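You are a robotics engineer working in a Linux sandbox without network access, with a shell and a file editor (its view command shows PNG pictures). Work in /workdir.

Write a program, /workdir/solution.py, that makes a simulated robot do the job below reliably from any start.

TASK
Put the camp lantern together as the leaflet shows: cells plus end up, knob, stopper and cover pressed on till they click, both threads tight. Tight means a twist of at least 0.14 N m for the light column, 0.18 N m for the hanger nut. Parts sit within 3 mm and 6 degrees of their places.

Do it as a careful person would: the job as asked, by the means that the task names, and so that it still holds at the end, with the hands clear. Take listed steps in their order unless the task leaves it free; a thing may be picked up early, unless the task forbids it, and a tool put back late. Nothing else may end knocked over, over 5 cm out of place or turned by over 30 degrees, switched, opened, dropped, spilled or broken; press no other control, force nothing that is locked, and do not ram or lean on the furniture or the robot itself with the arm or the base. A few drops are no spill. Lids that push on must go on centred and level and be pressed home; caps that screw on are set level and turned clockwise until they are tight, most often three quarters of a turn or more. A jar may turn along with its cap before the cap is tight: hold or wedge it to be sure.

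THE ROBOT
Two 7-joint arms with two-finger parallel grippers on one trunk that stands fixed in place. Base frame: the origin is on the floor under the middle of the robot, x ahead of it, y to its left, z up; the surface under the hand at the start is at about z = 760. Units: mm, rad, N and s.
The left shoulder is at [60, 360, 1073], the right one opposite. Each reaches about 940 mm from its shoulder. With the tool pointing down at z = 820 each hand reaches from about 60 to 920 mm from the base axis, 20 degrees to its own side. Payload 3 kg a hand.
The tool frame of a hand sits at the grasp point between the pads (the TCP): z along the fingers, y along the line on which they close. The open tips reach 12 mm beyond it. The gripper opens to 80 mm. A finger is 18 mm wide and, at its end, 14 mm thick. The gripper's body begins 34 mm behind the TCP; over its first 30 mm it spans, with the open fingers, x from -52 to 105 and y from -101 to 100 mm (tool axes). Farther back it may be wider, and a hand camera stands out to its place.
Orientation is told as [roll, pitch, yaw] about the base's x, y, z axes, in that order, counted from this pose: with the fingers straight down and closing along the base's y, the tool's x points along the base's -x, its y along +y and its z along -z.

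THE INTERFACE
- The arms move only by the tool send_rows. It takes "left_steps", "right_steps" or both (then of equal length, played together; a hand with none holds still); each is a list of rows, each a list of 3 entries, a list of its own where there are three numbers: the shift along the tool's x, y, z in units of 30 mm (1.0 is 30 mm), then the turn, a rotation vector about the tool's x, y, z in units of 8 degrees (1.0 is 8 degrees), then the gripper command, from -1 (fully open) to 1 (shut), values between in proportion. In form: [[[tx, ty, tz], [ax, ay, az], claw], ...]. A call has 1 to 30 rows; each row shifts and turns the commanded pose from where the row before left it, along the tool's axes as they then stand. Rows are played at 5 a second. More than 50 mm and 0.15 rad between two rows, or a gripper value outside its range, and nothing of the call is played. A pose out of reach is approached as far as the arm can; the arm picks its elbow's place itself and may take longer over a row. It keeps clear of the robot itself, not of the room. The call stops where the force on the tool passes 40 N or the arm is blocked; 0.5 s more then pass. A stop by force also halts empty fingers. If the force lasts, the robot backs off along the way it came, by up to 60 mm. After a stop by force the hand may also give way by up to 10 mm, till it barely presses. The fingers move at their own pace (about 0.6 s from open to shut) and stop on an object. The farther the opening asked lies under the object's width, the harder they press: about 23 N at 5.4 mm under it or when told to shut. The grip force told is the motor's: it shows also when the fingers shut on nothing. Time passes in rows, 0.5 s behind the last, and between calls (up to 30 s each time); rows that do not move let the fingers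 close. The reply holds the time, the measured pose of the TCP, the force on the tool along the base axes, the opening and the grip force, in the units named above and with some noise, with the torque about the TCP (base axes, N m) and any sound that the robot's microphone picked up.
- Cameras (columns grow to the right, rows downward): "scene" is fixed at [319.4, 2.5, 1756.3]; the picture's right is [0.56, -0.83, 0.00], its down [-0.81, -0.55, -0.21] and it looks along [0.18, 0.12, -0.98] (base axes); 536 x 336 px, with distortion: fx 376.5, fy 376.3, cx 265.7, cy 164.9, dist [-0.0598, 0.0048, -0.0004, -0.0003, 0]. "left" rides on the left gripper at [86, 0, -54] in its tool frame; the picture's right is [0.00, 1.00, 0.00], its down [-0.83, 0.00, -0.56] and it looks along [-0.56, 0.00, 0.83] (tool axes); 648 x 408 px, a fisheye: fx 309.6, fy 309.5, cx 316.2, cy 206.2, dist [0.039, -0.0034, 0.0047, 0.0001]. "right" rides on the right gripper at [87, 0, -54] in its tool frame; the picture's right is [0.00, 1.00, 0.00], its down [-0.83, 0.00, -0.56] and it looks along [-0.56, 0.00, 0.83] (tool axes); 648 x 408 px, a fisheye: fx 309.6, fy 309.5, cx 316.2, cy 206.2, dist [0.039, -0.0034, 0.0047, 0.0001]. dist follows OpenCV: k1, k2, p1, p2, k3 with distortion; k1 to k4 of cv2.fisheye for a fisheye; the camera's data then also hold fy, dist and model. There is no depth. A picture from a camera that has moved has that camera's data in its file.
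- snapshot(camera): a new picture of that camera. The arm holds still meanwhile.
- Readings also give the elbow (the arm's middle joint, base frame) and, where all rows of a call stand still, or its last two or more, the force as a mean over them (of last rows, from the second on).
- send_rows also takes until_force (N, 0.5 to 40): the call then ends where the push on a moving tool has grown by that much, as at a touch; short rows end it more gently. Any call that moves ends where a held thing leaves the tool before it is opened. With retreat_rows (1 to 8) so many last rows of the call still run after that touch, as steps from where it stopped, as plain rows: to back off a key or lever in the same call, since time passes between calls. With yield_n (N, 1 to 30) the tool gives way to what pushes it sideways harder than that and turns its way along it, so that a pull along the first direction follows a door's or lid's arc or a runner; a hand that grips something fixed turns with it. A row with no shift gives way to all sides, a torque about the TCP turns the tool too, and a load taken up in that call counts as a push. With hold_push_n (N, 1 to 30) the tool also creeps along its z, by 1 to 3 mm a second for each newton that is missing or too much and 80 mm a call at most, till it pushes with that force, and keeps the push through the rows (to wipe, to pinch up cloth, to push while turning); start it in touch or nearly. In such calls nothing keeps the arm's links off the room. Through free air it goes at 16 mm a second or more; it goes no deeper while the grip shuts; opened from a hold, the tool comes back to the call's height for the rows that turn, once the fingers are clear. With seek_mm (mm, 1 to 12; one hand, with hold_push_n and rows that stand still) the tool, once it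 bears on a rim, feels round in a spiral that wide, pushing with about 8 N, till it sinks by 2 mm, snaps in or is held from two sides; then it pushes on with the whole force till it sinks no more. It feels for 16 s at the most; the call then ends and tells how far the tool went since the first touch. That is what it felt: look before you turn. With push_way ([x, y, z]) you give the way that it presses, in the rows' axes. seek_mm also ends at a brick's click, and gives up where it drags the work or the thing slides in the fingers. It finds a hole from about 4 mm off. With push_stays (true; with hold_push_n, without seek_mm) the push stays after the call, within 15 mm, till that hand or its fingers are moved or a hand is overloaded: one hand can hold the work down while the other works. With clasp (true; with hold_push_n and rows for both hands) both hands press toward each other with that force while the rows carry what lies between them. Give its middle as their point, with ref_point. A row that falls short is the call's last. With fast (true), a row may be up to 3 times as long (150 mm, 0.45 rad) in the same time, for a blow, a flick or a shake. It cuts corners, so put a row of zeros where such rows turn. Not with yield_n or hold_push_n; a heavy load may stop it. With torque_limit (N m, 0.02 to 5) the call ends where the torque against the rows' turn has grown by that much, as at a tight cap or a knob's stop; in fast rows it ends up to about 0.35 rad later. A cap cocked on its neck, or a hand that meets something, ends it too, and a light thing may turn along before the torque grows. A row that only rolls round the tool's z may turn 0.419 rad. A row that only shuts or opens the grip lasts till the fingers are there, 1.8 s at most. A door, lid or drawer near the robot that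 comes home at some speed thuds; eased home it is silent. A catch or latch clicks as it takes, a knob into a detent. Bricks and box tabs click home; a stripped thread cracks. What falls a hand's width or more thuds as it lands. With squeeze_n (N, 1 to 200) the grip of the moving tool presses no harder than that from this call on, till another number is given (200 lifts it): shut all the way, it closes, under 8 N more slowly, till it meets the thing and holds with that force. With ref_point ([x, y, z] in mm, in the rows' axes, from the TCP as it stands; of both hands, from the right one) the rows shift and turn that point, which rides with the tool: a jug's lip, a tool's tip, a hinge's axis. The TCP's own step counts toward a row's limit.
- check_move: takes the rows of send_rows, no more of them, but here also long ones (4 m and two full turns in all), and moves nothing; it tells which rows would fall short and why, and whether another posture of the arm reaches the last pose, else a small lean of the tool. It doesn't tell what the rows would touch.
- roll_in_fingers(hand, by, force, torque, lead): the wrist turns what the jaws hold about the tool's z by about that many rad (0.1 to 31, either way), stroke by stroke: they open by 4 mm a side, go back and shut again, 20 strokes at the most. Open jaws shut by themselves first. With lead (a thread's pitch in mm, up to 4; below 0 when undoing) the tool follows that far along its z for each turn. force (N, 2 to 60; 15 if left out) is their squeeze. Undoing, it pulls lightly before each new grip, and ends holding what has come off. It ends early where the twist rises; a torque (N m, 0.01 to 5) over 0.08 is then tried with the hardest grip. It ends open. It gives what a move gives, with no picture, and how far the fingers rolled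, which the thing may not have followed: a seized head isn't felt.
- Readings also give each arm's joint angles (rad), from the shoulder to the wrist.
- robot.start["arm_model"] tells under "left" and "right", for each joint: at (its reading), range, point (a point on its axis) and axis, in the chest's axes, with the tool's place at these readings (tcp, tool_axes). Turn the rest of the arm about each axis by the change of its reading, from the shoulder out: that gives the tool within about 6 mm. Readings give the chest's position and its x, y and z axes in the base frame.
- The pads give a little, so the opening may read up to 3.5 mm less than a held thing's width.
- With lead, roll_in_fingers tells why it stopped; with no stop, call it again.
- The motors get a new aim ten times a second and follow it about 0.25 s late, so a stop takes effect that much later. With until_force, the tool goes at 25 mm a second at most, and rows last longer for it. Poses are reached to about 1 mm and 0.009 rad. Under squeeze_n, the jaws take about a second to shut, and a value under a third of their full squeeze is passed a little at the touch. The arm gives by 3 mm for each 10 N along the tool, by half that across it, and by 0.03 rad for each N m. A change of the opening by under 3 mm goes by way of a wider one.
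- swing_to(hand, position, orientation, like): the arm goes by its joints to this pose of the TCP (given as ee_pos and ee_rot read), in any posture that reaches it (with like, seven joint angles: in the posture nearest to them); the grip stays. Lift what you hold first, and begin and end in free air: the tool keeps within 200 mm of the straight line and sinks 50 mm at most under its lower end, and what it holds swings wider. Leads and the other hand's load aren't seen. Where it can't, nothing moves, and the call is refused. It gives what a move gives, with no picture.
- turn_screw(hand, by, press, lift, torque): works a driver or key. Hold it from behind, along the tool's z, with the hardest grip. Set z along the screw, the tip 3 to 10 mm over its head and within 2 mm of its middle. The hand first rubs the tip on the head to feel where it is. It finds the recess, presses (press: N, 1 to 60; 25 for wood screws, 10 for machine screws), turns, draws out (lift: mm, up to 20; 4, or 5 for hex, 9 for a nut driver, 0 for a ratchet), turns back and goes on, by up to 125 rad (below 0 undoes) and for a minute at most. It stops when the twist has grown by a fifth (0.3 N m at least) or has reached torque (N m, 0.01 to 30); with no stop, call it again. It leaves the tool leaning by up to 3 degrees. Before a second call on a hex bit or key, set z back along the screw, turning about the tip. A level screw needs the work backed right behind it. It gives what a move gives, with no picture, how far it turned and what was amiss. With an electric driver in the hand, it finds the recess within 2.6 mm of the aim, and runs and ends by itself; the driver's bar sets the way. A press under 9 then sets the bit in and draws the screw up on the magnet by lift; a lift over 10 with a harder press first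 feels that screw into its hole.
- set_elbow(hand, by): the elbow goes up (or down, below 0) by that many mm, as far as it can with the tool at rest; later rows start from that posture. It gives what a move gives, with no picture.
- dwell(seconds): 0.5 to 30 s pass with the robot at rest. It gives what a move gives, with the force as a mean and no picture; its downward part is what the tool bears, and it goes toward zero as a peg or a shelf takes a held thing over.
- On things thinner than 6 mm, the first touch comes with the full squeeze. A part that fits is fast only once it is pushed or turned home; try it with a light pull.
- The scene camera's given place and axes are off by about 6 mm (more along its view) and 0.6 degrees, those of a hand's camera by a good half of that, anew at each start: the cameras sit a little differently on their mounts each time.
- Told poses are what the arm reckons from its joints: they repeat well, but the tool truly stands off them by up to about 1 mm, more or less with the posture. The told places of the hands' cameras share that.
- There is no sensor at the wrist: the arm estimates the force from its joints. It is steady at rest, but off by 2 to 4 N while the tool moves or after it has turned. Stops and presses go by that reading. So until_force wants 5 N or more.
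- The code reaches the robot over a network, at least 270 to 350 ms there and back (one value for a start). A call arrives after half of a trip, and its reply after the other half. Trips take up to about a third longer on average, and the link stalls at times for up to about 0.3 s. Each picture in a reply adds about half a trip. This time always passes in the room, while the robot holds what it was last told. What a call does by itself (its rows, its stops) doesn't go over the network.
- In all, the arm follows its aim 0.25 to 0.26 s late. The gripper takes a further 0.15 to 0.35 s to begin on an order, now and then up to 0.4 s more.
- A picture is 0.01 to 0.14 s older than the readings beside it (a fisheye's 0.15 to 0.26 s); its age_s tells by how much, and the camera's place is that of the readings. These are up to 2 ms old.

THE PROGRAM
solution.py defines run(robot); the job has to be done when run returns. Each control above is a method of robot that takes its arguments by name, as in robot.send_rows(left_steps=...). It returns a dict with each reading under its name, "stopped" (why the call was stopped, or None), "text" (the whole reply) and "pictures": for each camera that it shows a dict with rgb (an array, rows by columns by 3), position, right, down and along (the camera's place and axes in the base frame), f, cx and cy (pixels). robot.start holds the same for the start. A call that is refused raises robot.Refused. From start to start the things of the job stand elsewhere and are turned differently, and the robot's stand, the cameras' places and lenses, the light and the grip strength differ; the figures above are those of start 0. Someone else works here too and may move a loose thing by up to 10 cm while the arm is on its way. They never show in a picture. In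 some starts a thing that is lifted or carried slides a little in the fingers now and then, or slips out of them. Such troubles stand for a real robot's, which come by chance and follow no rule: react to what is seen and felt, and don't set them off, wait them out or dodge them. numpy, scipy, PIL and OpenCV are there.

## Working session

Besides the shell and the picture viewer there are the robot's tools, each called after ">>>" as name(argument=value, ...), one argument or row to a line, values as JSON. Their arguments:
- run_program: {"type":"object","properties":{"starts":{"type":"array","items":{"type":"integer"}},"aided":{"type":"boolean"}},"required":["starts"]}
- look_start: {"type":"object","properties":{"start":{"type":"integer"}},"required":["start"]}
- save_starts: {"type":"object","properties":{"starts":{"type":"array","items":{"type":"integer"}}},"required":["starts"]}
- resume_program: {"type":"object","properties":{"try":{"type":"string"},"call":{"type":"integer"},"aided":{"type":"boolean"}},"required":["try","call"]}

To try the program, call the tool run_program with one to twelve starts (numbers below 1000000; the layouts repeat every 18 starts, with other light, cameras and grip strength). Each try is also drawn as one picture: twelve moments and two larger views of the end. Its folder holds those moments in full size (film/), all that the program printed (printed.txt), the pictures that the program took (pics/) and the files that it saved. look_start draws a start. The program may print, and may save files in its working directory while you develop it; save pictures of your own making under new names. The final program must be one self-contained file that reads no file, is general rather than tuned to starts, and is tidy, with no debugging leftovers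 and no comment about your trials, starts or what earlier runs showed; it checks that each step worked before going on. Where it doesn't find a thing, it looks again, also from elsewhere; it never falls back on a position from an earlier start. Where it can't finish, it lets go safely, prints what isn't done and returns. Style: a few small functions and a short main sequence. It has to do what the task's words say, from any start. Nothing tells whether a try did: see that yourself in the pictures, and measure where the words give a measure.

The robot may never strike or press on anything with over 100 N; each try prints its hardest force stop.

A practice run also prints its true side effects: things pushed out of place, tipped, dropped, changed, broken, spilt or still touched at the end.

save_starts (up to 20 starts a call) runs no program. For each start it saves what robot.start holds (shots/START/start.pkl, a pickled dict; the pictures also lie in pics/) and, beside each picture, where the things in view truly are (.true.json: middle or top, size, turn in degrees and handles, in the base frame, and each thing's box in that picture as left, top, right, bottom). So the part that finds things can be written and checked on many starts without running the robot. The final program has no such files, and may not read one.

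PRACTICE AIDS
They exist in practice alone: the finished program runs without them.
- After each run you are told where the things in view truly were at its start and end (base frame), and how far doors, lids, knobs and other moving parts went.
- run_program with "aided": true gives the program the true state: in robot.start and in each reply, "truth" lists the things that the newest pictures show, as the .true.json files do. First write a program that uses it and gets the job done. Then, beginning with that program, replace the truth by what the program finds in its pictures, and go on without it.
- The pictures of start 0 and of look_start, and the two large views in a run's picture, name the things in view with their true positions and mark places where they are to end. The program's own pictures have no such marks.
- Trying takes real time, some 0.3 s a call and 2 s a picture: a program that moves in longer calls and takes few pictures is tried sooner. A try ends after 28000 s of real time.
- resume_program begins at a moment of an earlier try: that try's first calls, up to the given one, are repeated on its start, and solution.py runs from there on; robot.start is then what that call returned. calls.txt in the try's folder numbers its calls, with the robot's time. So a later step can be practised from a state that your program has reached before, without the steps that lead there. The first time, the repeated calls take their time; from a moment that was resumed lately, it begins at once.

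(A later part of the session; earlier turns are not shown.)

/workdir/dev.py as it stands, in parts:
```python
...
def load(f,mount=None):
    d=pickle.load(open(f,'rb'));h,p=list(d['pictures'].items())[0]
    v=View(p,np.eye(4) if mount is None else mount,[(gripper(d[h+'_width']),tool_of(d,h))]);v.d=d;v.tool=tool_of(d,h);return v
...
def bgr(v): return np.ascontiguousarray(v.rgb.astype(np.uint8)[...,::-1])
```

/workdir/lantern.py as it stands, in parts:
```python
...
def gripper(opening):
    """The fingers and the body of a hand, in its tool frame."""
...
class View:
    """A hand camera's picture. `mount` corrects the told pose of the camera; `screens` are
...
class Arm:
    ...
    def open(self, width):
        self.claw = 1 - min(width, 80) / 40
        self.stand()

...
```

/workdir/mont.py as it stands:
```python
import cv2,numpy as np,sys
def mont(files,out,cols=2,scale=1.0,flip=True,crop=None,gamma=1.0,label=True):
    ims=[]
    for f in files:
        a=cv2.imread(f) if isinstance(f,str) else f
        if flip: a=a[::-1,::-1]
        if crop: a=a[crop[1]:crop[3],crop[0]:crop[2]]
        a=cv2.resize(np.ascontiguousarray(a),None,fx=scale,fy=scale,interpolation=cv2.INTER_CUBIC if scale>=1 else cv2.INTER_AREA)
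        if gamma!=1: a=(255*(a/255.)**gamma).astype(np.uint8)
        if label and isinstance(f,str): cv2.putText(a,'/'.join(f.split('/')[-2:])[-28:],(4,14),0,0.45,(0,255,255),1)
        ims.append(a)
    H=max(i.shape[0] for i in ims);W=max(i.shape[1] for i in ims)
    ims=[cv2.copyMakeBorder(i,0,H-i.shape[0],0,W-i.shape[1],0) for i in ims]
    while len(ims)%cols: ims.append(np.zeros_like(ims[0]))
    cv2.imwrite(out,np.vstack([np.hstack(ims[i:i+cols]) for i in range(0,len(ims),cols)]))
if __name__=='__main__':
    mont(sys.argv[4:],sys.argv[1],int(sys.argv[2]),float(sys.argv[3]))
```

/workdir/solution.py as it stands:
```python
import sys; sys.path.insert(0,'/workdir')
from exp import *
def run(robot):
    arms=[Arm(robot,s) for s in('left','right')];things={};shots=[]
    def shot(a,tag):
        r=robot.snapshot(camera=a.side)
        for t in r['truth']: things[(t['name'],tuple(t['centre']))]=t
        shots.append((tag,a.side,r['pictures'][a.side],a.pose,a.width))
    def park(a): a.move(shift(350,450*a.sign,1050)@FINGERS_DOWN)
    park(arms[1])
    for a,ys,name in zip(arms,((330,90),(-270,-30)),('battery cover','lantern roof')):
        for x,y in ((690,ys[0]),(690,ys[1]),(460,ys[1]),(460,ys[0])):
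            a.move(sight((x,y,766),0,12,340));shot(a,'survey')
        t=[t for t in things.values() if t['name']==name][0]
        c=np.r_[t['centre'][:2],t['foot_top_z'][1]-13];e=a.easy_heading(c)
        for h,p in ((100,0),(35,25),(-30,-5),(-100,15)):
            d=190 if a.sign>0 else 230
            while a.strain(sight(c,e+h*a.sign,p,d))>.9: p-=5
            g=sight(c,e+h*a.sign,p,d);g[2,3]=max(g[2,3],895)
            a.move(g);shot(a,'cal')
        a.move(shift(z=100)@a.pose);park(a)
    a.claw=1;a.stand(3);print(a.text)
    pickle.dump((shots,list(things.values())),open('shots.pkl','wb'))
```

>>> run_program(
  starts=[18,19,20,21,22,23,24,25,26,27,28,29],
  aided=true,
)

```text
start 18: the program ran to its end; ended at 70 s after 38 calls; force stops 0; side effects: none; picture: runs/028_start18/film.png
truly, at the start (base frame, mm): lantern base middle [544.0, 52.0, 785.0], turned 82.0 degrees; purple cell middle [591.0, 382.0, 799.0], turned 165.0 degrees; purple cell middle [552.0, 357.0, 799.0], turned 157.0 degrees; purple cell middle [592.0, 271.0, 799.0], turned -90.0 degrees; purple cell middle [608.0, 153.0, 799.0], turned 41.0 degrees; frosted globe middle [329.0, -90.0, 803.0], turned -124.0 degrees; guard rod middle [592.0, -33.0, 808.0], turned -90.0 degrees; guard rod middle [592.0, -71.0, 808.0], turned -90.0 degrees; guard rod middle [592.0, -109.0, 808.0], turned -90.0 degrees; guard rod middle [592.0, -147.0, 808.0], turned -90.0 degrees; lantern roof middle [446.0, -85.0, 778.0], turned 85.0 degrees; dimmer knob middle [310.0, -158.0, 768.0], turned -175.0 degrees; port stopper middle [387.0, 134.0, 776.0], turned -153.0 degrees; battery cover middle [439.0, 353.0, 802.0], turned 149.0 degrees; light column middle [432.0,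 53.0, 813.0], turned -177.0 degrees; hanger nut middle [377.0, 80.0, 783.0], turned -66.0 degrees
truly, at the end (base frame, mm): lantern base middle [544.0, 52.0, 785.0], turned 82.0 degrees; purple cell middle [591.0, 382.0, 799.0], turned 165.0 degrees; purple cell middle [552.0, 357.0, 799.0], turned 157.0 degrees; purple cell middle [592.0, 271.0, 799.0], turned -90.0 degrees; purple cell middle [608.0, 153.0, 799.0], turned 41.0 degrees; frosted globe middle [329.0, -90.0, 803.0], turned -124.0 degrees; guard rod middle [592.0, -33.0, 808.0], turned -90.0 degrees; guard rod middle [592.0, -71.0, 808.0], turned -90.0 degrees; guard rod middle [592.0, -109.0, 808.0], turned -90.0 degrees; guard rod middle [592.0, -147.0, 808.0], turned -90.0 degrees; lantern roof middle [446.0, -85.0, 778.0], turned 85.0 degrees; dimmer knob middle [310.0, -158.0, 768.0], turned -175.0 degrees; port stopper middle [387.0, 134.0, 776.0], turned -153.0 degrees; battery cover middle [439.0, 353.0, 802.0], turned 149.0 degrees; light column middle [432.0, 53.0, 813.0], turned -177.0 degrees; hanger nut middle [377.0, 80.0, 783.0], turned -66.0 degrees
time: 69.7
left_ee_pos: [350.3, 449.9, 1050.1]
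left_ee_rot: [-0.002, 0.003, -0.002]
left_ft_force: [1.2, -1.0, 0.5]
left_mean force: [1.3, -1.04, 0.41]
left_ft_torque: [-0.04, 0.12, 0.01]
left_width: 80.0
left_finger_force: 0.1
left_joint angles: [-0.473, -0.789, 0.166, 2.813, 0.131, 1.117, -0.415]
left_elbow: [-83.2, 272.0, 1353.0]
right_ee_pos: [349.8, -449.5, 1050.1]
right_ee_rot: [-0.005, -0.009, 0.002]
right_ft_force: [0.9, 1.1, 1.5]
right_mean force: [0.7, 1.02, 1.41]
right_ft_torque: [-0.3, -0.02, -0.04]
right_width: 0.0
right_finger_force: 28.1
right_joint angles: [-0.564, -0.817, 0.255, 2.822, 0.204, 1.119, -0.476]
right_elbow: [-77.2, -247.9, 1347.0]
right joints allow a turn about the tool's z of: [3.316, -4.363]
chest position: [0.1, -0.1, 1073.0]
chest axes: [[1.0, 0.0, 0.0], [0.0, 1.0, 0.0], [0.0, 0.0, 1.0]]

start 19: the program ran to its end; ended at 68 s after 38 calls; force stops 0; side effects: none; picture: runs/028_start19/film.png
truly, at the start (base frame, mm): lantern base middle [691.0, 59.0, 785.0], turned 117.0 degrees; purple cell middle [692.0, 347.0, 799.0], turned -90.0 degrees; purple cell middle [692.0, 309.0, 799.0], turned -90.0 degrees; purple cell middle [692.0, 271.0, 799.0], turned -90.0 degrees; purple cell middle [760.0, 161.0, 793.0], turned -78.0 degrees; frosted globe middle [603.0, 209.0, 803.0], turned -120.0 degrees; guard rod middle [692.0, -33.0, 808.0], turned -90.0 degrees; guard rod middle [692.0, -71.0, 808.0], turned -90.0 degrees; guard rod middle [692.0, -109.0, 808.0], turned -90.0 degrees; guard rod middle [692.0, -147.0, 808.0], turned -90.0 degrees; lantern roof middle [543.0, 89.0, 778.0], turned -69.0 degrees; dimmer knob middle [538.0, -201.0, 774.0], turned -105.0 degrees; port stopper middle [458.0, -37.0, 776.0], turned 62.0 degrees; battery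 cover middle [578.0, 377.0, 802.0], turned 42.0 degrees; light column middle [405.0, 119.0, 807.0], turned 42.0 degrees; hanger nut middle [452.0, 65.0, 783.0], turned 12.0 degrees
truly, at the end (base frame, mm): lantern base middle [691.0, 59.0, 785.0], turned 117.0 degrees; purple cell middle [692.0, 347.0, 799.0], turned -90.0 degrees; purple cell middle [692.0, 309.0, 799.0], turned -90.0 degrees; purple cell middle [692.0, 271.0, 799.0], turned -90.0 degrees; purple cell middle [760.0, 161.0, 793.0], turned -78.0 degrees; frosted globe middle [603.0, 209.0, 803.0], turned -120.0 degrees; guard rod middle [692.0, -33.0, 808.0], turned -90.0 degrees; guard rod middle [692.0, -71.0, 808.0], turned -90.0 degrees; guard rod middle [692.0, -109.0, 808.0], turned -90.0 degrees; guard rod middle [692.0, -147.0, 808.0], turned -90.0 degrees; lantern roof middle [543.0, 89.0, 778.0], turned -69.0 degrees; dimmer knob middle [538.0, -201.0, 774.0], turned -105.0 degrees; port stopper middle [458.0, -37.0, 776.0], turned 62.0 degrees; battery cover middle [578.0, 377.0, 802.0], turned 42.0 degrees; light column middle [405.0, 119.0, 807.0], turned 42.0 degrees; hanger nut middle [452.0, 65.0, 783.0], turned 12.0 degrees
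time: 68.0
left_ee_pos: [350.3, 449.8, 1050.6]
left_ee_rot: [0.002, -0.002, 0.004]
left_ft_force: [-0.1, 1.3, 0.9]
left_mean force: [-0.11, 1.29, 0.62]
left_ft_torque: [-0.1, 0.08, -0.02]
left_width: 79.9
left_finger_force: 0.0
left_joint angles: [-0.607, -0.815, 0.295, 2.812, 0.234, 1.133, -0.499]
left_elbow: [-71.2, 239.9, 1346.9]
right_ee_pos: [350.3, -449.9, 1050.0]
right_ee_rot: [-0.002, 0.001, 0.002]
right_ft_force: [0.9, 0.5, -0.4]
right_mean force: [0.92, 0.39, 0.02]
right_ft_torque: [0.0, 0.02, 0.04]
right_width: 0.0
right_finger_force: 17.2
right_joint angles: [-0.728, -0.845, 0.408, 2.806, 0.328, 1.159, -0.585]
right_elbow: [-57.2, -212.1, 1338.9]
right joints allow a turn about the tool's z of: [3.316, -4.363]
chest position: [-0.2, 0.0, 1073.0]
chest axes: [[1.0, 0.0, 0.0], [0.0, 1.0, 0.0], [0.0, 0.0, 1.0]]

start 20: the program ran to its end; ended at 72 s after 38 calls; force stops 0; side effects: none; picture: runs/028_start20/film.png
truly, at the start (base frame, mm): lantern base middle [775.0, -32.0, 785.0], turned 88.0 degrees; purple cell middle [772.0, 234.0, 799.0], turned 72.0 degrees; purple cell middle [792.0, 159.0, 799.0], turned -90.0 degrees; purple cell middle [792.0, 121.0, 799.0], turned -90.0 degrees; purple cell middle [734.0, -133.0, 799.0], turned -5.0 degrees; frosted globe middle [551.0, -45.0, 803.0], turned -4.0 degrees; guard rod middle [792.0, -183.0, 808.0], turned -90.0 degrees; guard rod middle [792.0, -221.0, 808.0], turned -90.0 degrees; guard rod middle [792.0, -259.0, 808.0], turned -90.0 degrees; guard rod middle [792.0, -297.0, 808.0], turned -90.0 degrees; lantern roof middle [675.0, -307.0, 778.0], turned 99.0 degrees; dimmer knob middle [723.0, -216.0, 774.0], turned -46.0 degrees; port stopper middle [543.0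, -119.0, 776.0], turned -107.0 degrees; battery cover middle [672.0, 229.0, 802.0], turned 92.0 degrees; light column middle [686.0, 101.0, 813.0], turned 22.0 degrees; hanger nut middle [553.0, -245.0, 783.0], turned 178.0 degrees
truly, at the end (base frame, mm): lantern base middle [775.0, -32.0, 785.0], turned 88.0 degrees; purple cell middle [772.0, 234.0, 799.0], turned 72.0 degrees; purple cell middle [792.0, 159.0, 799.0], turned -90.0 degrees; purple cell middle [792.0, 121.0, 799.0], turned -90.0 degrees; purple cell middle [734.0, -133.0, 799.0], turned -5.0 degrees; frosted globe middle [551.0, -45.0, 803.0], turned -4.0 degrees; guard rod middle [792.0, -183.0, 808.0], turned -90.0 degrees; guard rod middle [792.0, -221.0, 808.0], turned -90.0 degrees; guard rod middle [792.0, -259.0, 808.0], turned -90.0 degrees; guard rod middle [792.0, -297.0, 808.0], turned -90.0 degrees; lantern roof middle [675.0, -307.0, 778.0], turned 99.0 degrees; dimmer knob middle [723.0, -216.0, 774.0], turned -46.0 degrees; port stopper middle [543.0, -119.0, 776.0], turned -107.0 degrees; battery cover middle [672.0, 229.0, 802.0], turned 92.0 degrees; light column middle [686.0, 101.0, 813.0], turned 22.0 degrees; hanger nut middle [553.0, -245.0, 783.0], turned 178.0 degrees
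time: 71.4
left_ee_pos: [350.3, 448.9, 1050.7]
left_ee_rot: [0.003, 0.002, 0.005]
left_ft_force: [0.9, -0.3, -0.8]
left_mean force: [0.86, -0.37, -0.93]
left_ft_torque: [0.04, 0.18, -0.09]
left_width: 79.9
left_finger_force: 0.0
left_joint angles: [-0.719, -0.845, 0.401, 2.806, 0.321, 1.161, -0.571]
left_elbow: [-58.9, 212.8, 1339.1]
right_ee_pos: [350.6, -450.4, 1049.5]
right_ee_rot: [-0.005, -0.002, 0.003]
right_ft_force: [0.7, -1.1, -0.2]
right_mean force: [0.76, -0.95, -0.35]
right_ft_torque: [0.02, 0.19, -0.05]
right_width: 0.0
right_finger_force: 21.3
right_joint angles: [-0.679, -0.831, 0.365, 2.812, 0.29, 1.14, -0.553]
right_elbow: [-62.9, -223.0, 1343.2]
right joints allow a turn about the tool's z of: [3.316, -4.363]
chest position: [-0.0, -0.2, 1073.0]
chest axes: [[1.0, 0.0, 0.0], [0.0, 1.0, 0.0], [0.0, 0.0, 1.0]]

start 21: the program ran to its end; ended at 69 s after 38 calls; force stops 0; side effects: none; picture: runs/028_start21/film.png
truly, at the start (base frame, mm): lantern base middle [601.0, 95.0, 785.0], turned 8.0 degrees; purple cell middle [642.0, 347.0, 799.0], turned -90.0 degrees; purple cell middle [642.0, 309.0, 799.0], turned -90.0 degrees; purple cell middle [686.0, 234.0, 799.0], turned 135.0 degrees; purple cell middle [727.0, 102.0, 778.0], turned 113.0 degrees; frosted globe middle [364.0, 54.0, 802.0], turned -156.0 degrees; guard rod middle [642.0, -33.0, 808.0], turned -90.0 degrees; guard rod middle [642.0, -71.0, 808.0], turned -90.0 degrees; guard rod middle [642.0, -109.0, 808.0], turned -90.0 degrees; guard rod middle [642.0, -147.0, 808.0], turned -90.0 degrees; lantern roof middle [508.0, -219.0, 778.0], turned -90.0 degrees; dimmer knob middle [397.0, -122.0, 774.0], turned 2.0 degrees; port stopper middle [544.0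, -2.0, 776.0], turned -78.0 degrees; battery cover middle [500.0, 357.0, 802.0], turned 93.0 degrees; light column middle [463.0, -16.0, 813.0], turned -110.0 degrees; hanger nut middle [561.0, -78.0, 783.0], turned 166.0 degrees
truly, at the end (base frame, mm): lantern base middle [601.0, 95.0, 785.0], turned 8.0 degrees; purple cell middle [642.0, 347.0, 799.0], turned -90.0 degrees; purple cell middle [642.0, 309.0, 799.0], turned -90.0 degrees; purple cell middle [686.0, 234.0, 799.0], turned 135.0 degrees; purple cell middle [727.0, 102.0, 778.0], turned 113.0 degrees; frosted globe middle [364.0, 54.0, 802.0], turned -156.0 degrees; guard rod middle [642.0, -33.0, 808.0], turned -90.0 degrees; guard rod middle [642.0, -71.0, 808.0], turned -90.0 degrees; guard rod middle [642.0, -109.0, 808.0], turned -90.0 degrees; guard rod middle [642.0, -147.0, 808.0], turned -90.0 degrees; lantern roof middle [508.0, -219.0, 778.0], turned -90.0 degrees; dimmer knob middle [397.0, -122.0, 774.0], turned 2.0 degrees; port stopper middle [544.0, -2.0, 776.0], turned -78.0 degrees; battery cover middle [500.0, 357.0, 802.0], turned 93.0 degrees; light column middle [463.0, -16.0, 813.0], turned -110.0 degrees; hanger nut middle [561.0, -78.0, 783.0], turned 166.0 degrees
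time: 68.4
left_ee_pos: [350.4, 450.2, 1049.5]
left_ee_rot: [-0.002, -0.002, -0.002]
left_ft_force: [0.6, 0.9, -1.1]
left_mean force: [0.6, 0.82, -1.19]
left_ft_torque: [-0.01, 0.03, -0.02]
left_width: 80.0
left_finger_force: 0.0
left_joint angles: [-0.518, -0.798, 0.208, 2.817, 0.168, 1.115, -0.449]
left_elbow: [-79.1, 261.1, 1351.0]
right_ee_pos: [350.3, -449.9, 1049.4]
right_ee_rot: [0.0, -0.004, -0.002]
right_ft_force: [-1.0, 2.4, 0.5]
right_mean force: [-0.93, 2.15, 0.23]
right_ft_torque: [-0.1, -0.01, -0.08]
right_width: 0.0
right_finger_force: 20.7
right_joint angles: [-0.599, -0.813, 0.286, 2.815, 0.23, 1.127, -0.496]
right_elbow: [-72.0, -241.8, 1348.0]
right joints allow a turn about the tool's z of: [3.316, -4.363]
chest position: [-0.2, 0.1, 1072.8]
chest axes: [[1.0, 0.0, 0.0], [0.0, 1.0, 0.0], [0.0, 0.0, 1.0]]

start 22: the program ran to its end; ended at 72 s after 38 calls; force stops 0; side effects: none; picture: runs/028_start22/film.png
truly, at the start (base frame, mm): lantern base middle [695.0, 100.0, 785.0], turned 85.0 degrees; purple cell middle [701.0, 387.0, 799.0], turned -92.0 degrees; purple cell middle [700.0, 349.0, 799.0], turned -92.0 degrees; purple cell middle [699.0, 311.0, 799.0], turned -92.0 degrees; purple cell middle [697.0, 273.0, 799.0], turned -92.0 degrees; frosted globe middle [446.0, 276.0, 803.0], turned -163.0 degrees; guard rod middle [689.0, 8.0, 808.0], turned -92.0 degrees; guard rod middle [687.0, -30.0, 808.0], turned -92.0 degrees; guard rod middle [686.0, -68.0, 808.0], turned -92.0 degrees; guard rod middle [685.0, -106.0, 808.0], turned -92.0 degrees; lantern roof middle [611.0, -99.0, 778.0], turned 174.0 degrees; dimmer knob middle [461.0, 191.0, 774.0], turned -149.0 degrees; port stopper middle [435.0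, -45.0, 776.0], turned -52.0 degrees; battery cover middle [506.0, 415.0, 802.0], turned -140.0 degrees; light column middle [536.0, 173.0, 813.0], turned -60.0 degrees; hanger nut middle [527.0, -156.0, 783.0], turned -76.0 degrees
truly, at the end (base frame, mm): lantern base middle [695.0, 100.0, 785.0], turned 85.0 degrees; purple cell middle [701.0, 387.0, 799.0], turned -92.0 degrees; purple cell middle [700.0, 349.0, 799.0], turned -92.0 degrees; purple cell middle [699.0, 311.0, 799.0], turned -92.0 degrees; purple cell middle [697.0, 273.0, 799.0], turned -92.0 degrees; frosted globe middle [446.0, 276.0, 803.0], turned -163.0 degrees; guard rod middle [689.0, 8.0, 808.0], turned -92.0 degrees; guard rod middle [687.0, -30.0, 808.0], turned -92.0 degrees; guard rod middle [686.0, -68.0, 808.0], turned -92.0 degrees; guard rod middle [685.0, -106.0, 808.0], turned -92.0 degrees; lantern roof middle [611.0, -99.0, 778.0], turned 174.0 degrees; dimmer knob middle [461.0, 191.0, 774.0], turned -149.0 degrees; port stopper middle [435.0, -45.0, 776.0], turned -52.0 degrees; battery cover middle [506.0, 415.0, 802.0], turned -140.0 degrees; light column middle [536.0, 173.0, 813.0], turned -60.0 degrees; hanger nut middle [527.0, -156.0, 783.0], turned -76.0 degrees
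time: 71.6
left_ee_pos: [350.2, 451.6, 1049.1]
left_ee_rot: [-0.007, 0.0, -0.004]
left_ft_force: [-1.9, 0.3, 1.0]
left_mean force: [-1.93, 0.12, 0.5]
left_ft_torque: [-0.06, -0.05, -0.11]
left_width: 79.9
left_finger_force: 0.0
left_joint angles: [-0.576, -0.801, 0.257, 2.812, 0.209, 1.126, -0.49]
left_elbow: [-72.0, 249.1, 1350.0]
right_ee_pos: [349.1, -448.6, 1047.6]
right_ee_rot: [0.0, -0.009, -0.002]
right_ft_force: [-1.9, 0.1, -2.3]
right_mean force: [-1.9, 0.13, -2.2]
right_ft_torque: [-0.03, -0.12, 0.01]
right_width: 0.0
right_finger_force: 23.4
right_joint angles: [-0.661, -0.838, 0.351, 2.822, 0.29, 1.133, -0.543]
right_elbow: [-66.8, -225.1, 1342.0]
right joints allow a turn about the tool's z of: [3.316, -4.363]
chest position: [0.1, -0.1, 1073.1]
chest axes: [[1.0, 0.0, 0.0], [0.0, 1.0, 0.0], [0.0, 0.0, 1.0]]

start 23: the program ran to its end; ended at 66 s after 38 calls; force stops 0; side effects: none; picture: runs/028_start23/film.png
truly, at the start (base frame, mm): lantern base middle [787.0, -38.0, 785.0], turned 159.0 degrees; purple cell middle [792.0, 247.0, 799.0], turned -90.0 degrees; purple cell middle [792.0, 209.0, 799.0], turned -90.0 degrees; purple cell middle [792.0, 171.0, 799.0], turned -90.0 degrees; purple cell middle [792.0, 133.0, 799.0], turned -90.0 degrees; frosted globe middle [509.0, -155.0, 801.0], turned 49.0 degrees; guard rod middle [792.0, -133.0, 808.0], turned -90.0 degrees; guard rod middle [792.0, -171.0, 808.0], turned -90.0 degrees; guard rod middle [792.0, -209.0, 808.0], turned -90.0 degrees; guard rod middle [792.0, -247.0, 808.0], turned -90.0 degrees; lantern roof middle [585.0, -289.0, 778.0], turned -15.0 degrees; dimmer knob middle [721.0, -218.0, 774.0], turned -72.0 degrees; port stopper middle [681.0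, -135.0, 776.0], turned 98.0 degrees; battery cover middle [620.0, 271.0, 802.0], turned 70.0 degrees; light column middle [578.0, -60.0, 813.0], turned -56.0 degrees; hanger nut middle [707.0, -290.0, 783.0], turned -76.0 degrees
truly, at the end (base frame, mm): lantern base middle [787.0, -38.0, 785.0], turned 159.0 degrees; purple cell middle [792.0, 247.0, 799.0], turned -90.0 degrees; purple cell middle [792.0, 209.0, 799.0], turned -90.0 degrees; purple cell middle [792.0, 171.0, 799.0], turned -90.0 degrees; purple cell middle [792.0, 133.0, 799.0], turned -90.0 degrees; frosted globe middle [509.0, -155.0, 801.0], turned 49.0 degrees; guard rod middle [792.0, -133.0, 808.0], turned -90.0 degrees; guard rod middle [792.0, -171.0, 808.0], turned -90.0 degrees; guard rod middle [792.0, -209.0, 808.0], turned -90.0 degrees; guard rod middle [792.0, -247.0, 808.0], turned -90.0 degrees; lantern roof middle [585.0, -289.0, 778.0], turned -15.0 degrees; dimmer knob middle [721.0, -218.0, 774.0], turned -72.0 degrees; port stopper middle [681.0, -135.0, 776.0], turned 98.0 degrees; battery cover middle [620.0, 271.0, 802.0], turned 70.0 degrees; light column middle [578.0, -60.0, 813.0], turned -56.0 degrees; hanger nut middle [707.0, -290.0, 783.0], turned -76.0 degrees
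time: 65.9
left_ee_pos: [350.2, 450.0, 1050.8]
left_ee_rot: [-0.004, 0.002, 0.004]
left_ft_force: [-1.1, 0.3, -0.2]
left_mean force: [-1.02, 0.4, -0.32]
left_ft_torque: [-0.03, 0.0, -0.06]
left_width: 79.9
left_finger_force: 0.0
left_joint angles: [-0.634, -0.819, 0.318, 2.808, 0.257, 1.141, -0.518]
left_elbow: [-67.9, 234.1, 1345.9]
right_ee_pos: [349.8, -449.9, 1049.2]
right_ee_rot: [0.0, 0.0, 0.002]
right_ft_force: [0.8, 0.2, -0.8]
right_mean force: [0.76, 0.19, -0.89]
right_ft_torque: [0.18, 0.03, 0.02]
right_width: 0.0
right_finger_force: 27.3
right_joint angles: [-0.632, -0.82, 0.318, 2.813, 0.253, 1.134, -0.522]
right_elbow: [-68.1, -233.9, 1346.0]
right joints allow a turn about the tool's z of: [3.316, -4.363]
chest position: [0.1, -0.1, 1072.9]
chest axes: [[1.0, 0.0, 0.0], [0.0, 1.0, 0.0], [0.0, 0.0, 1.0]]

start 24: the program ran to its end; ended at 64 s after 38 calls; force stops 0; side effects: none; picture: runs/028_start24/film.png
truly, at the start (base frame, mm): lantern base middle [681.0, 101.0, 785.0], turned 73.0 degrees; purple cell middle [688.0, 395.0, 799.0], turned -88.0 degrees; purple cell middle [689.0, 357.0, 799.0], turned -88.0 degrees; purple cell middle [691.0, 319.0, 799.0], turned -88.0 degrees; purple cell middle [712.0, 240.0, 799.0], turned -73.0 degrees; frosted globe middle [414.0, 240.0, 802.0], turned 153.0 degrees; guard rod middle [702.0, 15.0, 808.0], turned -88.0 degrees; guard rod middle [703.0, -23.0, 808.0], turned -88.0 degrees; guard rod middle [705.0, -61.0, 808.0], turned -88.0 degrees; guard rod middle [706.0, -99.0, 808.0], turned -88.0 degrees; lantern roof middle [560.0, -129.0, 778.0], turned 125.0 degrees; dimmer knob middle [552.0, 93.0, 774.0], turned -88.0 degrees; port stopper middle [616.0, -20.0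, 776.0], turned -137.0 degrees; battery cover middle [519.0, 432.0, 802.0], turned -138.0 degrees; light column middle [415.0, 99.0, 807.0], turned 153.0 degrees; hanger nut middle [446.0, 42.0, 783.0], turned -131.0 degrees
truly, at the end (base frame, mm): lantern base middle [681.0, 101.0, 785.0], turned 73.0 degrees; purple cell middle [688.0, 395.0, 799.0], turned -88.0 degrees; purple cell middle [689.0, 357.0, 799.0], turned -88.0 degrees; purple cell middle [691.0, 319.0, 799.0], turned -88.0 degrees; purple cell middle [712.0, 240.0, 799.0], turned -73.0 degrees; frosted globe middle [414.0, 240.0, 802.0], turned 153.0 degrees; guard rod middle [702.0, 15.0, 808.0], turned -88.0 degrees; guard rod middle [703.0, -23.0, 808.0], turned -88.0 degrees; guard rod middle [705.0, -61.0, 808.0], turned -88.0 degrees; guard rod middle [706.0, -99.0, 808.0], turned -88.0 degrees; lantern roof middle [560.0, -129.0, 778.0], turned 125.0 degrees; dimmer knob middle [552.0, 93.0, 774.0], turned -88.0 degrees; port stopper middle [616.0, -20.0, 776.0], turned -137.0 degrees; battery cover middle [519.0, 432.0, 802.0], turned -138.0 degrees; light column middle [415.0, 99.0, 807.0], turned 153.0 degrees; hanger nut middle [446.0, 42.0, 783.0], turned -131.0 degrees
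time: 63.3
left_ee_pos: [350.3, 450.1, 1050.5]
left_ee_rot: [0.002, 0.0, 0.0]
left_ft_force: [0.6, 0.6, -0.6]
left_mean force: [0.44, 0.37, -0.1]
left_ft_torque: [-0.08, 0.05, 0.15]
left_width: 80.2
left_finger_force: 0.0
left_joint angles: [-0.585, -0.81, 0.274, 2.812, 0.216, 1.129, -0.489]
left_elbow: [-73.1, 244.8, 1348.1]
right_ee_pos: [350.4, -450.4, 1050.9]
right_ee_rot: [-0.004, 0.0, 0.005]
right_ft_force: [0.8, 1.6, -0.7]
right_mean force: [0.84, 1.43, -0.5]
right_ft_torque: [-0.19, 0.06, 0.01]
right_width: 0.0
right_finger_force: 32.1
right_joint angles: [-0.586, -0.812, 0.274, 2.812, 0.215, 1.129, -0.492]
right_elbow: [-72.9, -245.2, 1348.0]
right joints allow a turn about the tool's z of: [3.316, -4.363]
chest position: [-0.1, -0.0, 1072.9]
chest axes: [[1.0, 0.0, 0.0], [0.0, 1.0, 0.0], [0.0, 0.0, 1.0]]

start 25: the program ran to its end; ended at 70 s after 38 calls; force stops 0; side effects: none; picture: runs/028_start25/film.png
truly, at the start (base frame, mm): lantern base middle [601.0, 124.0, 785.0], turned -172.0 degrees; purple cell middle [642.0, 397.0, 799.0], turned -90.0 degrees; purple cell middle [642.0, 359.0, 799.0], turned -90.0 degrees; purple cell middle [642.0, 321.0, 799.0], turned -90.0 degrees; purple cell middle [623.0, 223.0, 799.0], turned -150.0 degrees; frosted globe middle [489.0, 50.0, 803.0], turned -76.0 degrees; guard rod middle [642.0, 17.0, 808.0], turned -90.0 degrees; guard rod middle [642.0, -21.0, 808.0], turned -90.0 degrees; guard rod middle [642.0, -59.0, 808.0], turned -90.0 degrees; guard rod middle [642.0, -97.0, 808.0], turned -90.0 degrees; lantern roof middle [495.0, -80.0, 778.0], turned 134.0 degrees; dimmer knob middle [398.0, 85.0, 774.0], turned -141.0 degrees; port stopper middle [347.0, 183.0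, 770.0], turned 160.0 degrees; battery cover middle [471.0, 467.0, 802.0], turned 114.0 degrees; light column middle [555.0, 259.0, 813.0], turned 25.0 degrees; hanger nut middle [477.0, 176.0, 783.0], turned -121.0 degrees
truly, at the end (base frame, mm): lantern base middle [601.0, 124.0, 785.0], turned -172.0 degrees; purple cell middle [642.0, 397.0, 799.0], turned -90.0 degrees; purple cell middle [642.0, 359.0, 799.0], turned -90.0 degrees; purple cell middle [642.0, 321.0, 799.0], turned -90.0 degrees; purple cell middle [623.0, 223.0, 799.0], turned -150.0 degrees; frosted globe middle [489.0, 50.0, 803.0], turned -76.0 degrees; guard rod middle [642.0, 17.0, 808.0], turned -90.0 degrees; guard rod middle [642.0, -21.0, 808.0], turned -90.0 degrees; guard rod middle [642.0, -59.0, 808.0], turned -90.0 degrees; guard rod middle [642.0, -97.0, 808.0], turned -90.0 degrees; lantern roof middle [495.0, -80.0, 778.0], turned 134.0 degrees; dimmer knob middle [398.0, 85.0, 774.0], turned -141.0 degrees; port stopper middle [347.0, 183.0, 770.0], turned 160.0 degrees; battery cover middle [471.0, 467.0, 802.0], turned 114.0 degrees; light column middle [555.0, 259.0, 813.0], turned 25.0 degrees; hanger nut middle [477.0, 176.0, 783.0], turned -121.0 degrees
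time: 69.9
left_ee_pos: [350.4, 451.0, 1049.3]
left_ee_rot: [0.002, -0.002, -0.006]
left_ft_force: [-0.7, 1.2, -0.9]
left_mean force: [-0.79, 1.19, -0.9]
left_ft_torque: [-0.13, -0.06, -0.21]
left_width: 80.0
left_finger_force: 0.2
left_joint angles: [-0.562, -0.805, 0.25, 2.817, 0.197, 1.119, -0.478]
left_elbow: [-74.9, 251.0, 1350.1]
right_ee_pos: [350.4, -450.1, 1049.9]
right_ee_rot: [-0.002, -0.007, 0.004]
right_ft_force: [1.2, 0.7, 0.3]
right_mean force: [1.17, 0.7, 0.42]
right_ft_torque: [-0.1, -0.04, 0.34]
right_width: 0.0
right_finger_force: 33.9
right_joint angles: [-0.429, -0.794, 0.124, 2.822, 0.099, 1.103, -0.389]
right_elbow: [-88.1, -280.8, 1353.0]
right joints allow a turn about the tool's z of: [3.316, -4.363]
chest position: [-0.1, 0.1, 1072.9]
chest axes: [[1.0, 0.0, 0.0], [0.0, 1.0, 0.0], [0.0, 0.0, 1.0]]

start 26: the program ran to its end; ended at 68 s after 38 calls; force stops 0; side effects: none; picture: runs/028_start26/film.png
truly, at the start (base frame, mm): lantern base middle [574.0, 15.0, 785.0], turned 6.0 degrees; purple cell middle [546.0, 313.0, 799.0], turned -88.0 degrees; purple cell middle [592.0, 259.0, 799.0], turned -90.0 degrees; purple cell middle [592.0, 221.0, 799.0], turned -90.0 degrees; purple cell middle [597.0, 151.0, 799.0], turned 83.0 degrees; frosted globe middle [522.0, 152.0, 803.0], turned -38.0 degrees; guard rod middle [592.0, -83.0, 808.0], turned -90.0 degrees; guard rod middle [592.0, -121.0, 808.0], turned -90.0 degrees; guard rod middle [592.0, -159.0, 808.0], turned -90.0 degrees; guard rod middle [592.0, -197.0, 808.0], turned -90.0 degrees; lantern roof middle [476.0, -124.0, 778.0], turned -104.0 degrees; dimmer knob middle [335.0, -81.0, 774.0], turned 172.0 degrees; port stopper middle [448.0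, -28.0, 776.0], turned 110.0 degrees; battery cover middle [430.0, 288.0, 802.0], turned 127.0 degrees; light column middle [476.0, 61.0, 813.0], turned 171.0 degrees; hanger nut middle [409.0, -257.0, 783.0], turned 47.0 degrees
truly, at the end (base frame, mm): lantern base middle [574.0, 15.0, 785.0], turned 6.0 degrees; purple cell middle [546.0, 313.0, 799.0], turned -88.0 degrees; purple cell middle [592.0, 259.0, 799.0], turned -90.0 degrees; purple cell middle [592.0, 221.0, 799.0], turned -90.0 degrees; purple cell middle [597.0, 151.0, 799.0], turned 83.0 degrees; frosted globe middle [522.0, 152.0, 803.0], turned -38.0 degrees; guard rod middle [592.0, -83.0, 808.0], turned -90.0 degrees; guard rod middle [592.0, -121.0, 808.0], turned -90.0 degrees; guard rod middle [592.0, -159.0, 808.0], turned -90.0 degrees; guard rod middle [592.0, -197.0, 808.0], turned -90.0 degrees; lantern roof middle [476.0, -124.0, 778.0], turned -104.0 degrees; dimmer knob middle [335.0, -81.0, 774.0], turned 172.0 degrees; port stopper middle [448.0, -28.0, 776.0], turned 110.0 degrees; battery cover middle [430.0, 288.0, 802.0], turned 127.0 degrees; light column middle [476.0, 61.0, 813.0], turned 171.0 degrees; hanger nut middle [409.0, -257.0, 783.0], turned 47.0 degrees
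time: 68.2
left_ee_pos: [350.7, 450.2, 1049.7]
left_ee_rot: [0.005, 0.004, 0.004]
left_ft_force: [-1.2, -0.2, -0.4]
left_mean force: [-1.3, -0.42, -0.64]
left_ft_torque: [-0.17, -0.11, 0.01]
left_width: 80.0
left_finger_force: 0.1
left_joint angles: [-0.436, -0.785, 0.134, 2.815, 0.099, 1.11, -0.384]
left_elbow: [-84.9, 280.0, 1354.1]
right_ee_pos: [350.2, -450.0, 1050.1]
right_ee_rot: [-0.005, -0.005, -0.005]
right_ft_force: [-2.1, 0.0, 0.3]
right_mean force: [-1.55, -0.16, 0.19]
right_ft_torque: [-0.02, -0.29, 0.2]
right_width: 0.0
right_finger_force: 22.9
right_joint angles: [-0.641, -0.827, 0.326, 2.815, 0.262, 1.134, -0.522]
right_elbow: [-67.9, -231.0, 1344.1]
right joints allow a turn about the tool's z of: [3.316, -4.363]
chest position: [-0.2, 0.0, 1073.1]
chest axes: [[1.0, 0.0, 0.0], [0.0, 1.0, 0.0], [0.0, 0.0, 1.0]]

start 27: the program ran to its end; ended at 68 s after 38 calls; force stops 0; side effects: none; picture: runs/028_start27/film.png
truly, at the start (base frame, mm): lantern base middle [697.0, -29.0, 785.0], turned -37.0 degrees; purple cell middle [692.0, 247.0, 799.0], turned -90.0 degrees; purple cell middle [692.0, 209.0, 799.0], turned -90.0 degrees; purple cell middle [692.0, 171.0, 799.0], turned -90.0 degrees; purple cell middle [692.0, 133.0, 799.0], turned -90.0 degrees; frosted globe middle [591.0, 166.0, 803.0], turned -99.0 degrees; guard rod middle [692.0, -133.0, 808.0], turned -90.0 degrees; guard rod middle [692.0, -171.0, 808.0], turned -90.0 degrees; guard rod middle [692.0, -209.0, 808.0], turned -90.0 degrees; guard rod middle [692.0, -247.0, 808.0], turned -90.0 degrees; lantern roof middle [462.0, -237.0, 778.0], turned -116.0 degrees; dimmer knob middle [571.0, -124.0, 774.0], turned 160.0 degrees; port stopper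 middle [432.0, -134.0, 776.0], turned -141.0 degrees; battery cover middle [482.0, 260.0, 802.0], turned 152.0 degrees; light column middle [492.0, -94.0, 813.0], turned 132.0 degrees; hanger nut middle [571.0, -304.0, 783.0], turned 75.0 degrees
truly, at the end (base frame, mm): lantern base middle [697.0, -29.0, 785.0], turned -37.0 degrees; purple cell middle [692.0, 247.0, 799.0], turned -90.0 degrees; purple cell middle [692.0, 209.0, 799.0], turned -90.0 degrees; purple cell middle [692.0, 171.0, 799.0], turned -90.0 degrees; purple cell middle [692.0, 133.0, 799.0], turned -90.0 degrees; frosted globe middle [591.0, 166.0, 803.0], turned -99.0 degrees; guard rod middle [692.0, -133.0, 808.0], turned -90.0 degrees; guard rod middle [692.0, -171.0, 808.0], turned -90.0 degrees; guard rod middle [692.0, -209.0, 808.0], turned -90.0 degrees; guard rod middle [692.0, -247.0, 808.0], turned -90.0 degrees; lantern roof middle [462.0, -237.0, 778.0], turned -116.0 degrees; dimmer knob middle [571.0, -124.0, 774.0], turned 160.0 degrees; port stopper middle [432.0, -134.0, 776.0], turned -141.0 degrees; battery cover middle [482.0, 260.0, 802.0], turned 152.0 degrees; light column middle [492.0, -94.0, 813.0], turned 132.0 degrees; hanger nut middle [571.0, -304.0, 783.0], turned 75.0 degrees
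time: 67.9
left_ee_pos: [350.6, 449.9, 1050.4]
left_ee_rot: [0.002, 0.0, 0.002]
left_ft_force: [0.9, -0.6, -0.8]
left_mean force: [1.02, -0.59, -0.82]
left_ft_torque: [0.19, 0.24, 0.0]
left_width: 79.9
left_finger_force: 0.1
left_joint angles: [-0.468, -0.792, 0.162, 2.815, 0.127, 1.115, -0.408]
left_elbow: [-84.1, 271.9, 1353.0]
right_ee_pos: [350.8, -449.8, 1049.4]
right_ee_rot: [0.0, -0.007, -0.002]
right_ft_force: [0.1, -0.3, 1.8]
right_mean force: [0.07, -0.26, 1.96]
right_ft_torque: [0.04, 0.15, 0.02]
right_width: 0.0
right_finger_force: 28.3
right_joint angles: [-0.538, -0.803, 0.229, 2.819, 0.187, 1.114, -0.457]
right_elbow: [-78.2, -256.1, 1350.2]
right joints allow a turn about the tool's z of: [3.316, -4.363]
chest position: [-0.0, -0.0, 1073.1]
chest axes: [[1.0, 0.0, 0.0], [0.0, 1.0, 0.0], [0.0, 0.0, 1.0]]

start 28: the program ran to its end; ended at 69 s after 38 calls; force stops 0; side effects: none; picture: runs/028_start28/film.png
truly, at the start (base frame, mm): lantern base middle [691.0, -4.0, 785.0], turned -91.0 degrees; purple cell middle [746.0, 283.0, 799.0], turned -179.0 degrees; purple cell middle [751.0, 204.0, 799.0], turned -91.0 degrees; purple cell middle [750.0, 166.0, 799.0], turned -91.0 degrees; purple cell middle [693.0, 74.0, 799.0], turned -111.0 degrees; frosted globe middle [457.0, -131.0, 801.0], turned 162.0 degrees; guard rod middle [745.0, -137.0, 808.0], turned -91.0 degrees; guard rod middle [745.0, -175.0, 808.0], turned -91.0 degrees; guard rod middle [744.0, -213.0, 808.0], turned -91.0 degrees; guard rod middle [743.0, -251.0, 808.0], turned -91.0 degrees; lantern roof middle [646.0, -285.0, 778.0], turned 140.0 degrees; dimmer knob middle [529.0, 8.0, 774.0], turned 87.0 degrees; port stopper middle [537.0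, -72.0, 776.0], turned -179.0 degrees; battery cover middle [587.0, 247.0, 802.0], turned -41.0 degrees; light column middle [633.0, -163.0, 813.0], turned -37.0 degrees; hanger nut middle [551.0, -176.0, 783.0], turned 28.0 degrees
truly, at the end (base frame, mm): lantern base middle [691.0, -4.0, 785.0], turned -91.0 degrees; purple cell middle [746.0, 283.0, 799.0], turned -179.0 degrees; purple cell middle [751.0, 204.0, 799.0], turned -91.0 degrees; purple cell middle [750.0, 166.0, 799.0], turned -91.0 degrees; purple cell middle [693.0, 74.0, 799.0], turned -111.0 degrees; frosted globe middle [457.0, -131.0, 801.0], turned 162.0 degrees; guard rod middle [745.0, -137.0, 808.0], turned -91.0 degrees; guard rod middle [745.0, -175.0, 808.0], turned -91.0 degrees; guard rod middle [744.0, -213.0, 808.0], turned -91.0 degrees; guard rod middle [743.0, -251.0, 808.0], turned -91.0 degrees; lantern roof middle [646.0, -285.0, 778.0], turned 140.0 degrees; dimmer knob middle [529.0, 8.0, 774.0], turned 87.0 degrees; port stopper middle [537.0, -72.0, 776.0], turned -179.0 degrees; battery cover middle [587.0, 247.0, 802.0], turned -41.0 degrees; light column middle [633.0, -163.0, 813.0], turned -37.0 degrees; hanger nut middle [551.0, -176.0, 783.0], turned 28.0 degrees
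time: 69.2
left_ee_pos: [351.5, 449.8, 1050.5]
left_ee_rot: [0.001, -0.002, -0.005]
left_ft_force: [0.9, -0.2, 1.0]
left_mean force: [0.67, -0.37, 1.05]
left_ft_torque: [-0.1, 0.17, 0.0]
left_width: 80.0
left_finger_force: 0.0
left_joint angles: [-0.654, -0.822, 0.34, 2.806, 0.272, 1.14, -0.539]
left_elbow: [-65.0, 228.9, 1344.9]
right_ee_pos: [349.7, -448.9, 1050.3]
right_ee_rot: [-0.003, -0.003, -0.003]
right_ft_force: [0.8, 0.2, 1.0]
right_mean force: [0.85, 0.57, 1.01]
right_ft_torque: [-0.18, 0.02, -0.13]
right_width: 0.0
right_finger_force: 19.6
right_joint angles: [-0.682, -0.84, 0.368, 2.812, 0.297, 1.147, -0.552]
right_elbow: [-64.0, -221.0, 1341.1]
right joints allow a turn about the tool's z of: [3.316, -4.363]
chest position: [-0.0, 0.1, 1073.0]
chest axes: [[1.0, 0.0, 0.0], [0.0, 1.0, 0.0], [0.0, 0.0, 1.0]]

start 29: the program ran to its end; ended at 65 s after 38 calls; force stops 0; side effects: none; picture: runs/028_start29/film.png
truly, at the start (base frame, mm): lantern base middle [737.0, 60.0, 785.0], turned -66.0 degrees; purple cell middle [742.0, 297.0, 799.0], turned -90.0 degrees; purple cell middle [742.0, 259.0, 799.0], turned -90.0 degrees; purple cell middle [742.0, 221.0, 799.0], turned -90.0 degrees; purple cell middle [742.0, 183.0, 799.0], turned -90.0 degrees; frosted globe middle [519.0, -55.0, 803.0], turned 150.0 degrees; guard rod middle [742.0, -83.0, 808.0], turned -90.0 degrees; guard rod middle [742.0, -121.0, 808.0], turned -90.0 degrees; guard rod middle [742.0, -159.0, 808.0], turned -90.0 degrees; guard rod middle [742.0, -197.0, 808.0], turned -90.0 degrees; lantern roof middle [665.0, -233.0, 778.0], turned 173.0 degrees; dimmer knob middle [614.0, -30.0, 774.0], turned -101.0 degrees; port stopper middle [540.0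, 70.0, 776.0], turned -134.0 degrees; battery cover middle [539.0, 332.0, 802.0], turned -125.0 degrees; light column middle [635.0, 335.0, 813.0], turned 107.0 degrees; hanger nut middle [548.0, -213.0, 783.0], turned -113.0 degrees
truly, at the end (base frame, mm): lantern base middle [737.0, 60.0, 785.0], turned -66.0 degrees; purple cell middle [742.0, 297.0, 799.0], turned -90.0 degrees; purple cell middle [742.0, 259.0, 799.0], turned -90.0 degrees; purple cell middle [742.0, 221.0, 799.0], turned -90.0 degrees; purple cell middle [742.0, 183.0, 799.0], turned -90.0 degrees; frosted globe middle [519.0, -55.0, 803.0], turned 150.0 degrees; guard rod middle [742.0, -83.0, 808.0], turned -90.0 degrees; guard rod middle [742.0, -121.0, 808.0], turned -90.0 degrees; guard rod middle [742.0, -159.0, 808.0], turned -90.0 degrees; guard rod middle [742.0, -197.0, 808.0], turned -90.0 degrees; lantern roof middle [665.0, -233.0, 778.0], turned 173.0 degrees; dimmer knob middle [614.0, -30.0, 774.0], turned -101.0 degrees; port stopper middle [540.0, 70.0, 776.0], turned -134.0 degrees; battery cover middle [539.0, 332.0, 802.0], turned -125.0 degrees; light column middle [635.0, 335.0, 813.0], turned 107.0 degrees; hanger nut middle [548.0, -213.0, 783.0], turned -113.0 degrees
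time: 65.2
left_ee_pos: [350.2, 449.9, 1049.5]
left_ee_rot: [0.0, -0.002, -0.003]
left_ft_force: [1.8, 1.2, 0.3]
left_mean force: [1.72, 1.25, 0.27]
left_ft_torque: [-0.08, 0.09, -0.1]
left_width: 79.9
left_finger_force: 0.0
left_joint angles: [-0.609, -0.815, 0.297, 2.813, 0.239, 1.129, -0.508]
left_elbow: [-70.2, 239.9, 1346.9]
right_ee_pos: [350.4, -450.7, 1049.0]
right_ee_rot: [-0.005, -0.003, 0.005]
right_ft_force: [0.0, 0.6, -0.4]
right_mean force: [-0.02, 0.53, -0.3]
right_ft_torque: [-0.1, 0.01, -0.05]
right_width: 0.0
right_finger_force: 30.3
right_joint angles: [-0.646, -0.824, 0.332, 2.815, 0.264, 1.131, -0.532]
right_elbow: [-67.0, -230.8, 1345.1]
right joints allow a turn about the tool's z of: [3.316, -4.363]
chest position: [-0.1, -0.1, 1073.1]
chest axes: [[1.0, 0.0, 0.0], [0.0, 1.0, 0.0], [0.0, 0.0, 1.0]]
```

```bash
cd /workdir; grep -H right_finger_force runs/0[23]*_start[12]?/printed.txt; ls -l --time-style=full-iso runs/0[23]*_start[12]?/shots.pkl | awk '{print $7,$9}'
```

```text
runs/028_start18/printed.txt:right_finger_force: 28.1
runs/028_start19/printed.txt:right_finger_force: 17.2
runs/028_start20/printed.txt:right_finger_force: 21.3
runs/028_start21/printed.txt:right_finger_force: 20.7
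runs/028_start22/printed.txt:right_finger_force: 23.4
runs/028_start23/printed.txt:right_finger_force: 27.3
runs/028_start24/printed.txt:right_finger_force: 32.1
runs/028_start25/printed.txt:right_finger_force: 33.9
runs/028_start26/printed.txt:right_finger_force: 22.9
runs/028_start27/printed.txt:right_finger_force: 28.3
runs/028_start28/printed.txt:right_finger_force: 19.6
runs/028_start29/printed.txt:right_finger_force: 30.3
07:19:32.278648361 runs/028_start18/shots.pkl
07:19:34.250648445 runs/028_start19/shots.pkl
07:18:48.394646510 runs/028_start20/shots.pkl
07:19:35.254648487 runs/028_start21/shots.pkl
07:18:46.814646444 runs/028_start22/shots.pkl
07:17:55.862644295 runs/028_start23/shots.pkl
07:17:47.570643945 runs/028_start24/shots.pkl
07:17:55.258644269 runs/028_start25/shots.pkl
07:17:53.346644189 runs/028_start26/shots.pkl
07:19:26.274648108 runs/028_start27/shots.pkl
07:18:50.826646613 runs/028_start28/shots.pkl
07:18:44.070646328 runs/028_start29/shots.pkl
```

```bash
cd /workdir
grep -h "left_finger_force" runs/0*_start1/printed.txt runs/0*_start1/pics/*.json 2>/dev/null | cut -c1-120 | sort | uniq -c | head; cat >> dev.py <<'E'
import glob
def shots(s):
    sh,things=pickle.load(open(glob.glob(f'runs/02[89]_start{s}/shots.pkl')[0],'rb'));mounts={'left':np.eye(4),'right':np.eye(4)};vs=[]
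    for tag,side,p,pose,w in sh:
        v=View(p,mounts[side],[(gripper(w),pose)]);v.tag=tag;v.side=side;v.tool=pose;vs.append(v)
    return vs,things
E
python3 - <<'E'
from dev import *
vs,th=shots(21)
mont([bgr(v) for v in vs if v.tag=='survey'],'v/a.png',2,1.0,flip=False)
E
cat > solution_cap.py < solution.py; sed -i 's/    a.claw=1;a.stand(3);print(a.text)/    a.claw=1\n    for k in ({},dict(squeeze_n=30),dict(squeeze_n=60),dict(squeeze_n=200)):\n        a.open(20);a.claw=1;a.stand(8,**k);print(k,[l for l in a.text.split("\\n") if "right_finger" in l])/' solution.py
```

```text
      1    [676.7  49.8 928.2] yaw -14.5 lean 0.5 [ 1.2 -1.4 -1.9] ['left_ft_torque: [-0.13, -0.1, 0.12]', 'left_finger_force: 5
      1    [676.8  49.8 927.9] yaw -74.4 lean 0.5 [ 0.5  0.1 -1.2] ['left_ft_torque: [0.21, -0.1, 0.12]', 'left_finger_force: 12
      1    [676.8  49.9 927.9] yaw -84.4 lean 0.5 [-0.1 -0.5 -0.9] ['left_ft_torque: [0.1, -0.34, 0.25]', 'left_finger_force: 12
      1    [676.8  49.9 927.9] yaw -94.4 lean 0.4 [ 0.4 -1.1  0.4] ['left_ft_torque: [0.48, -0.08, 0.25]', 'left_finger_force: 1
      1    [676.8  50.5 927.8] yaw -154.1 lean 0.6 [-0.8  0.5  1.1] ['left_ft_torque: [0.47, -0.17, 0.28]', 'left_finger_force: 
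      1    [676.9  49.4 928.1] yaw -24.7 lean 0.6 [-1.3  0.  -1. ] ['left_ft_torque: [-0.02, -0.24, 0.13]', 'left_finger_force: 
      1    [676.9  49.6 927.9] yaw -114.4 lean 0.6 [-1.  -1.4  0.2] ['left_ft_torque: [0.31, -0.27, 0.19]', 'left_finger_force: 
      1    [676.9  50.  927.5] yaw -174.4 lean 0.6 [-0.3 -0.5  0.3] ['left_ft_torque: [0.46, -0.16, 0.19]', 'left_finger_force: 
      1    [676.9  50.1 927.8] yaw -104.1 lean 0.6 [-1.1  0.2  0.2] ['left_ft_torque: [0.3, -0.14, 0.13]', 'left_finger_force: 1
      1    [677.   49.4 928.2] yaw -54.6 lean 0.5 [ 0.7 -1.6 -2. ] ['left_ft_torque: [0.12, -0.14, 0.04]', 'left_finger_force: 8
```

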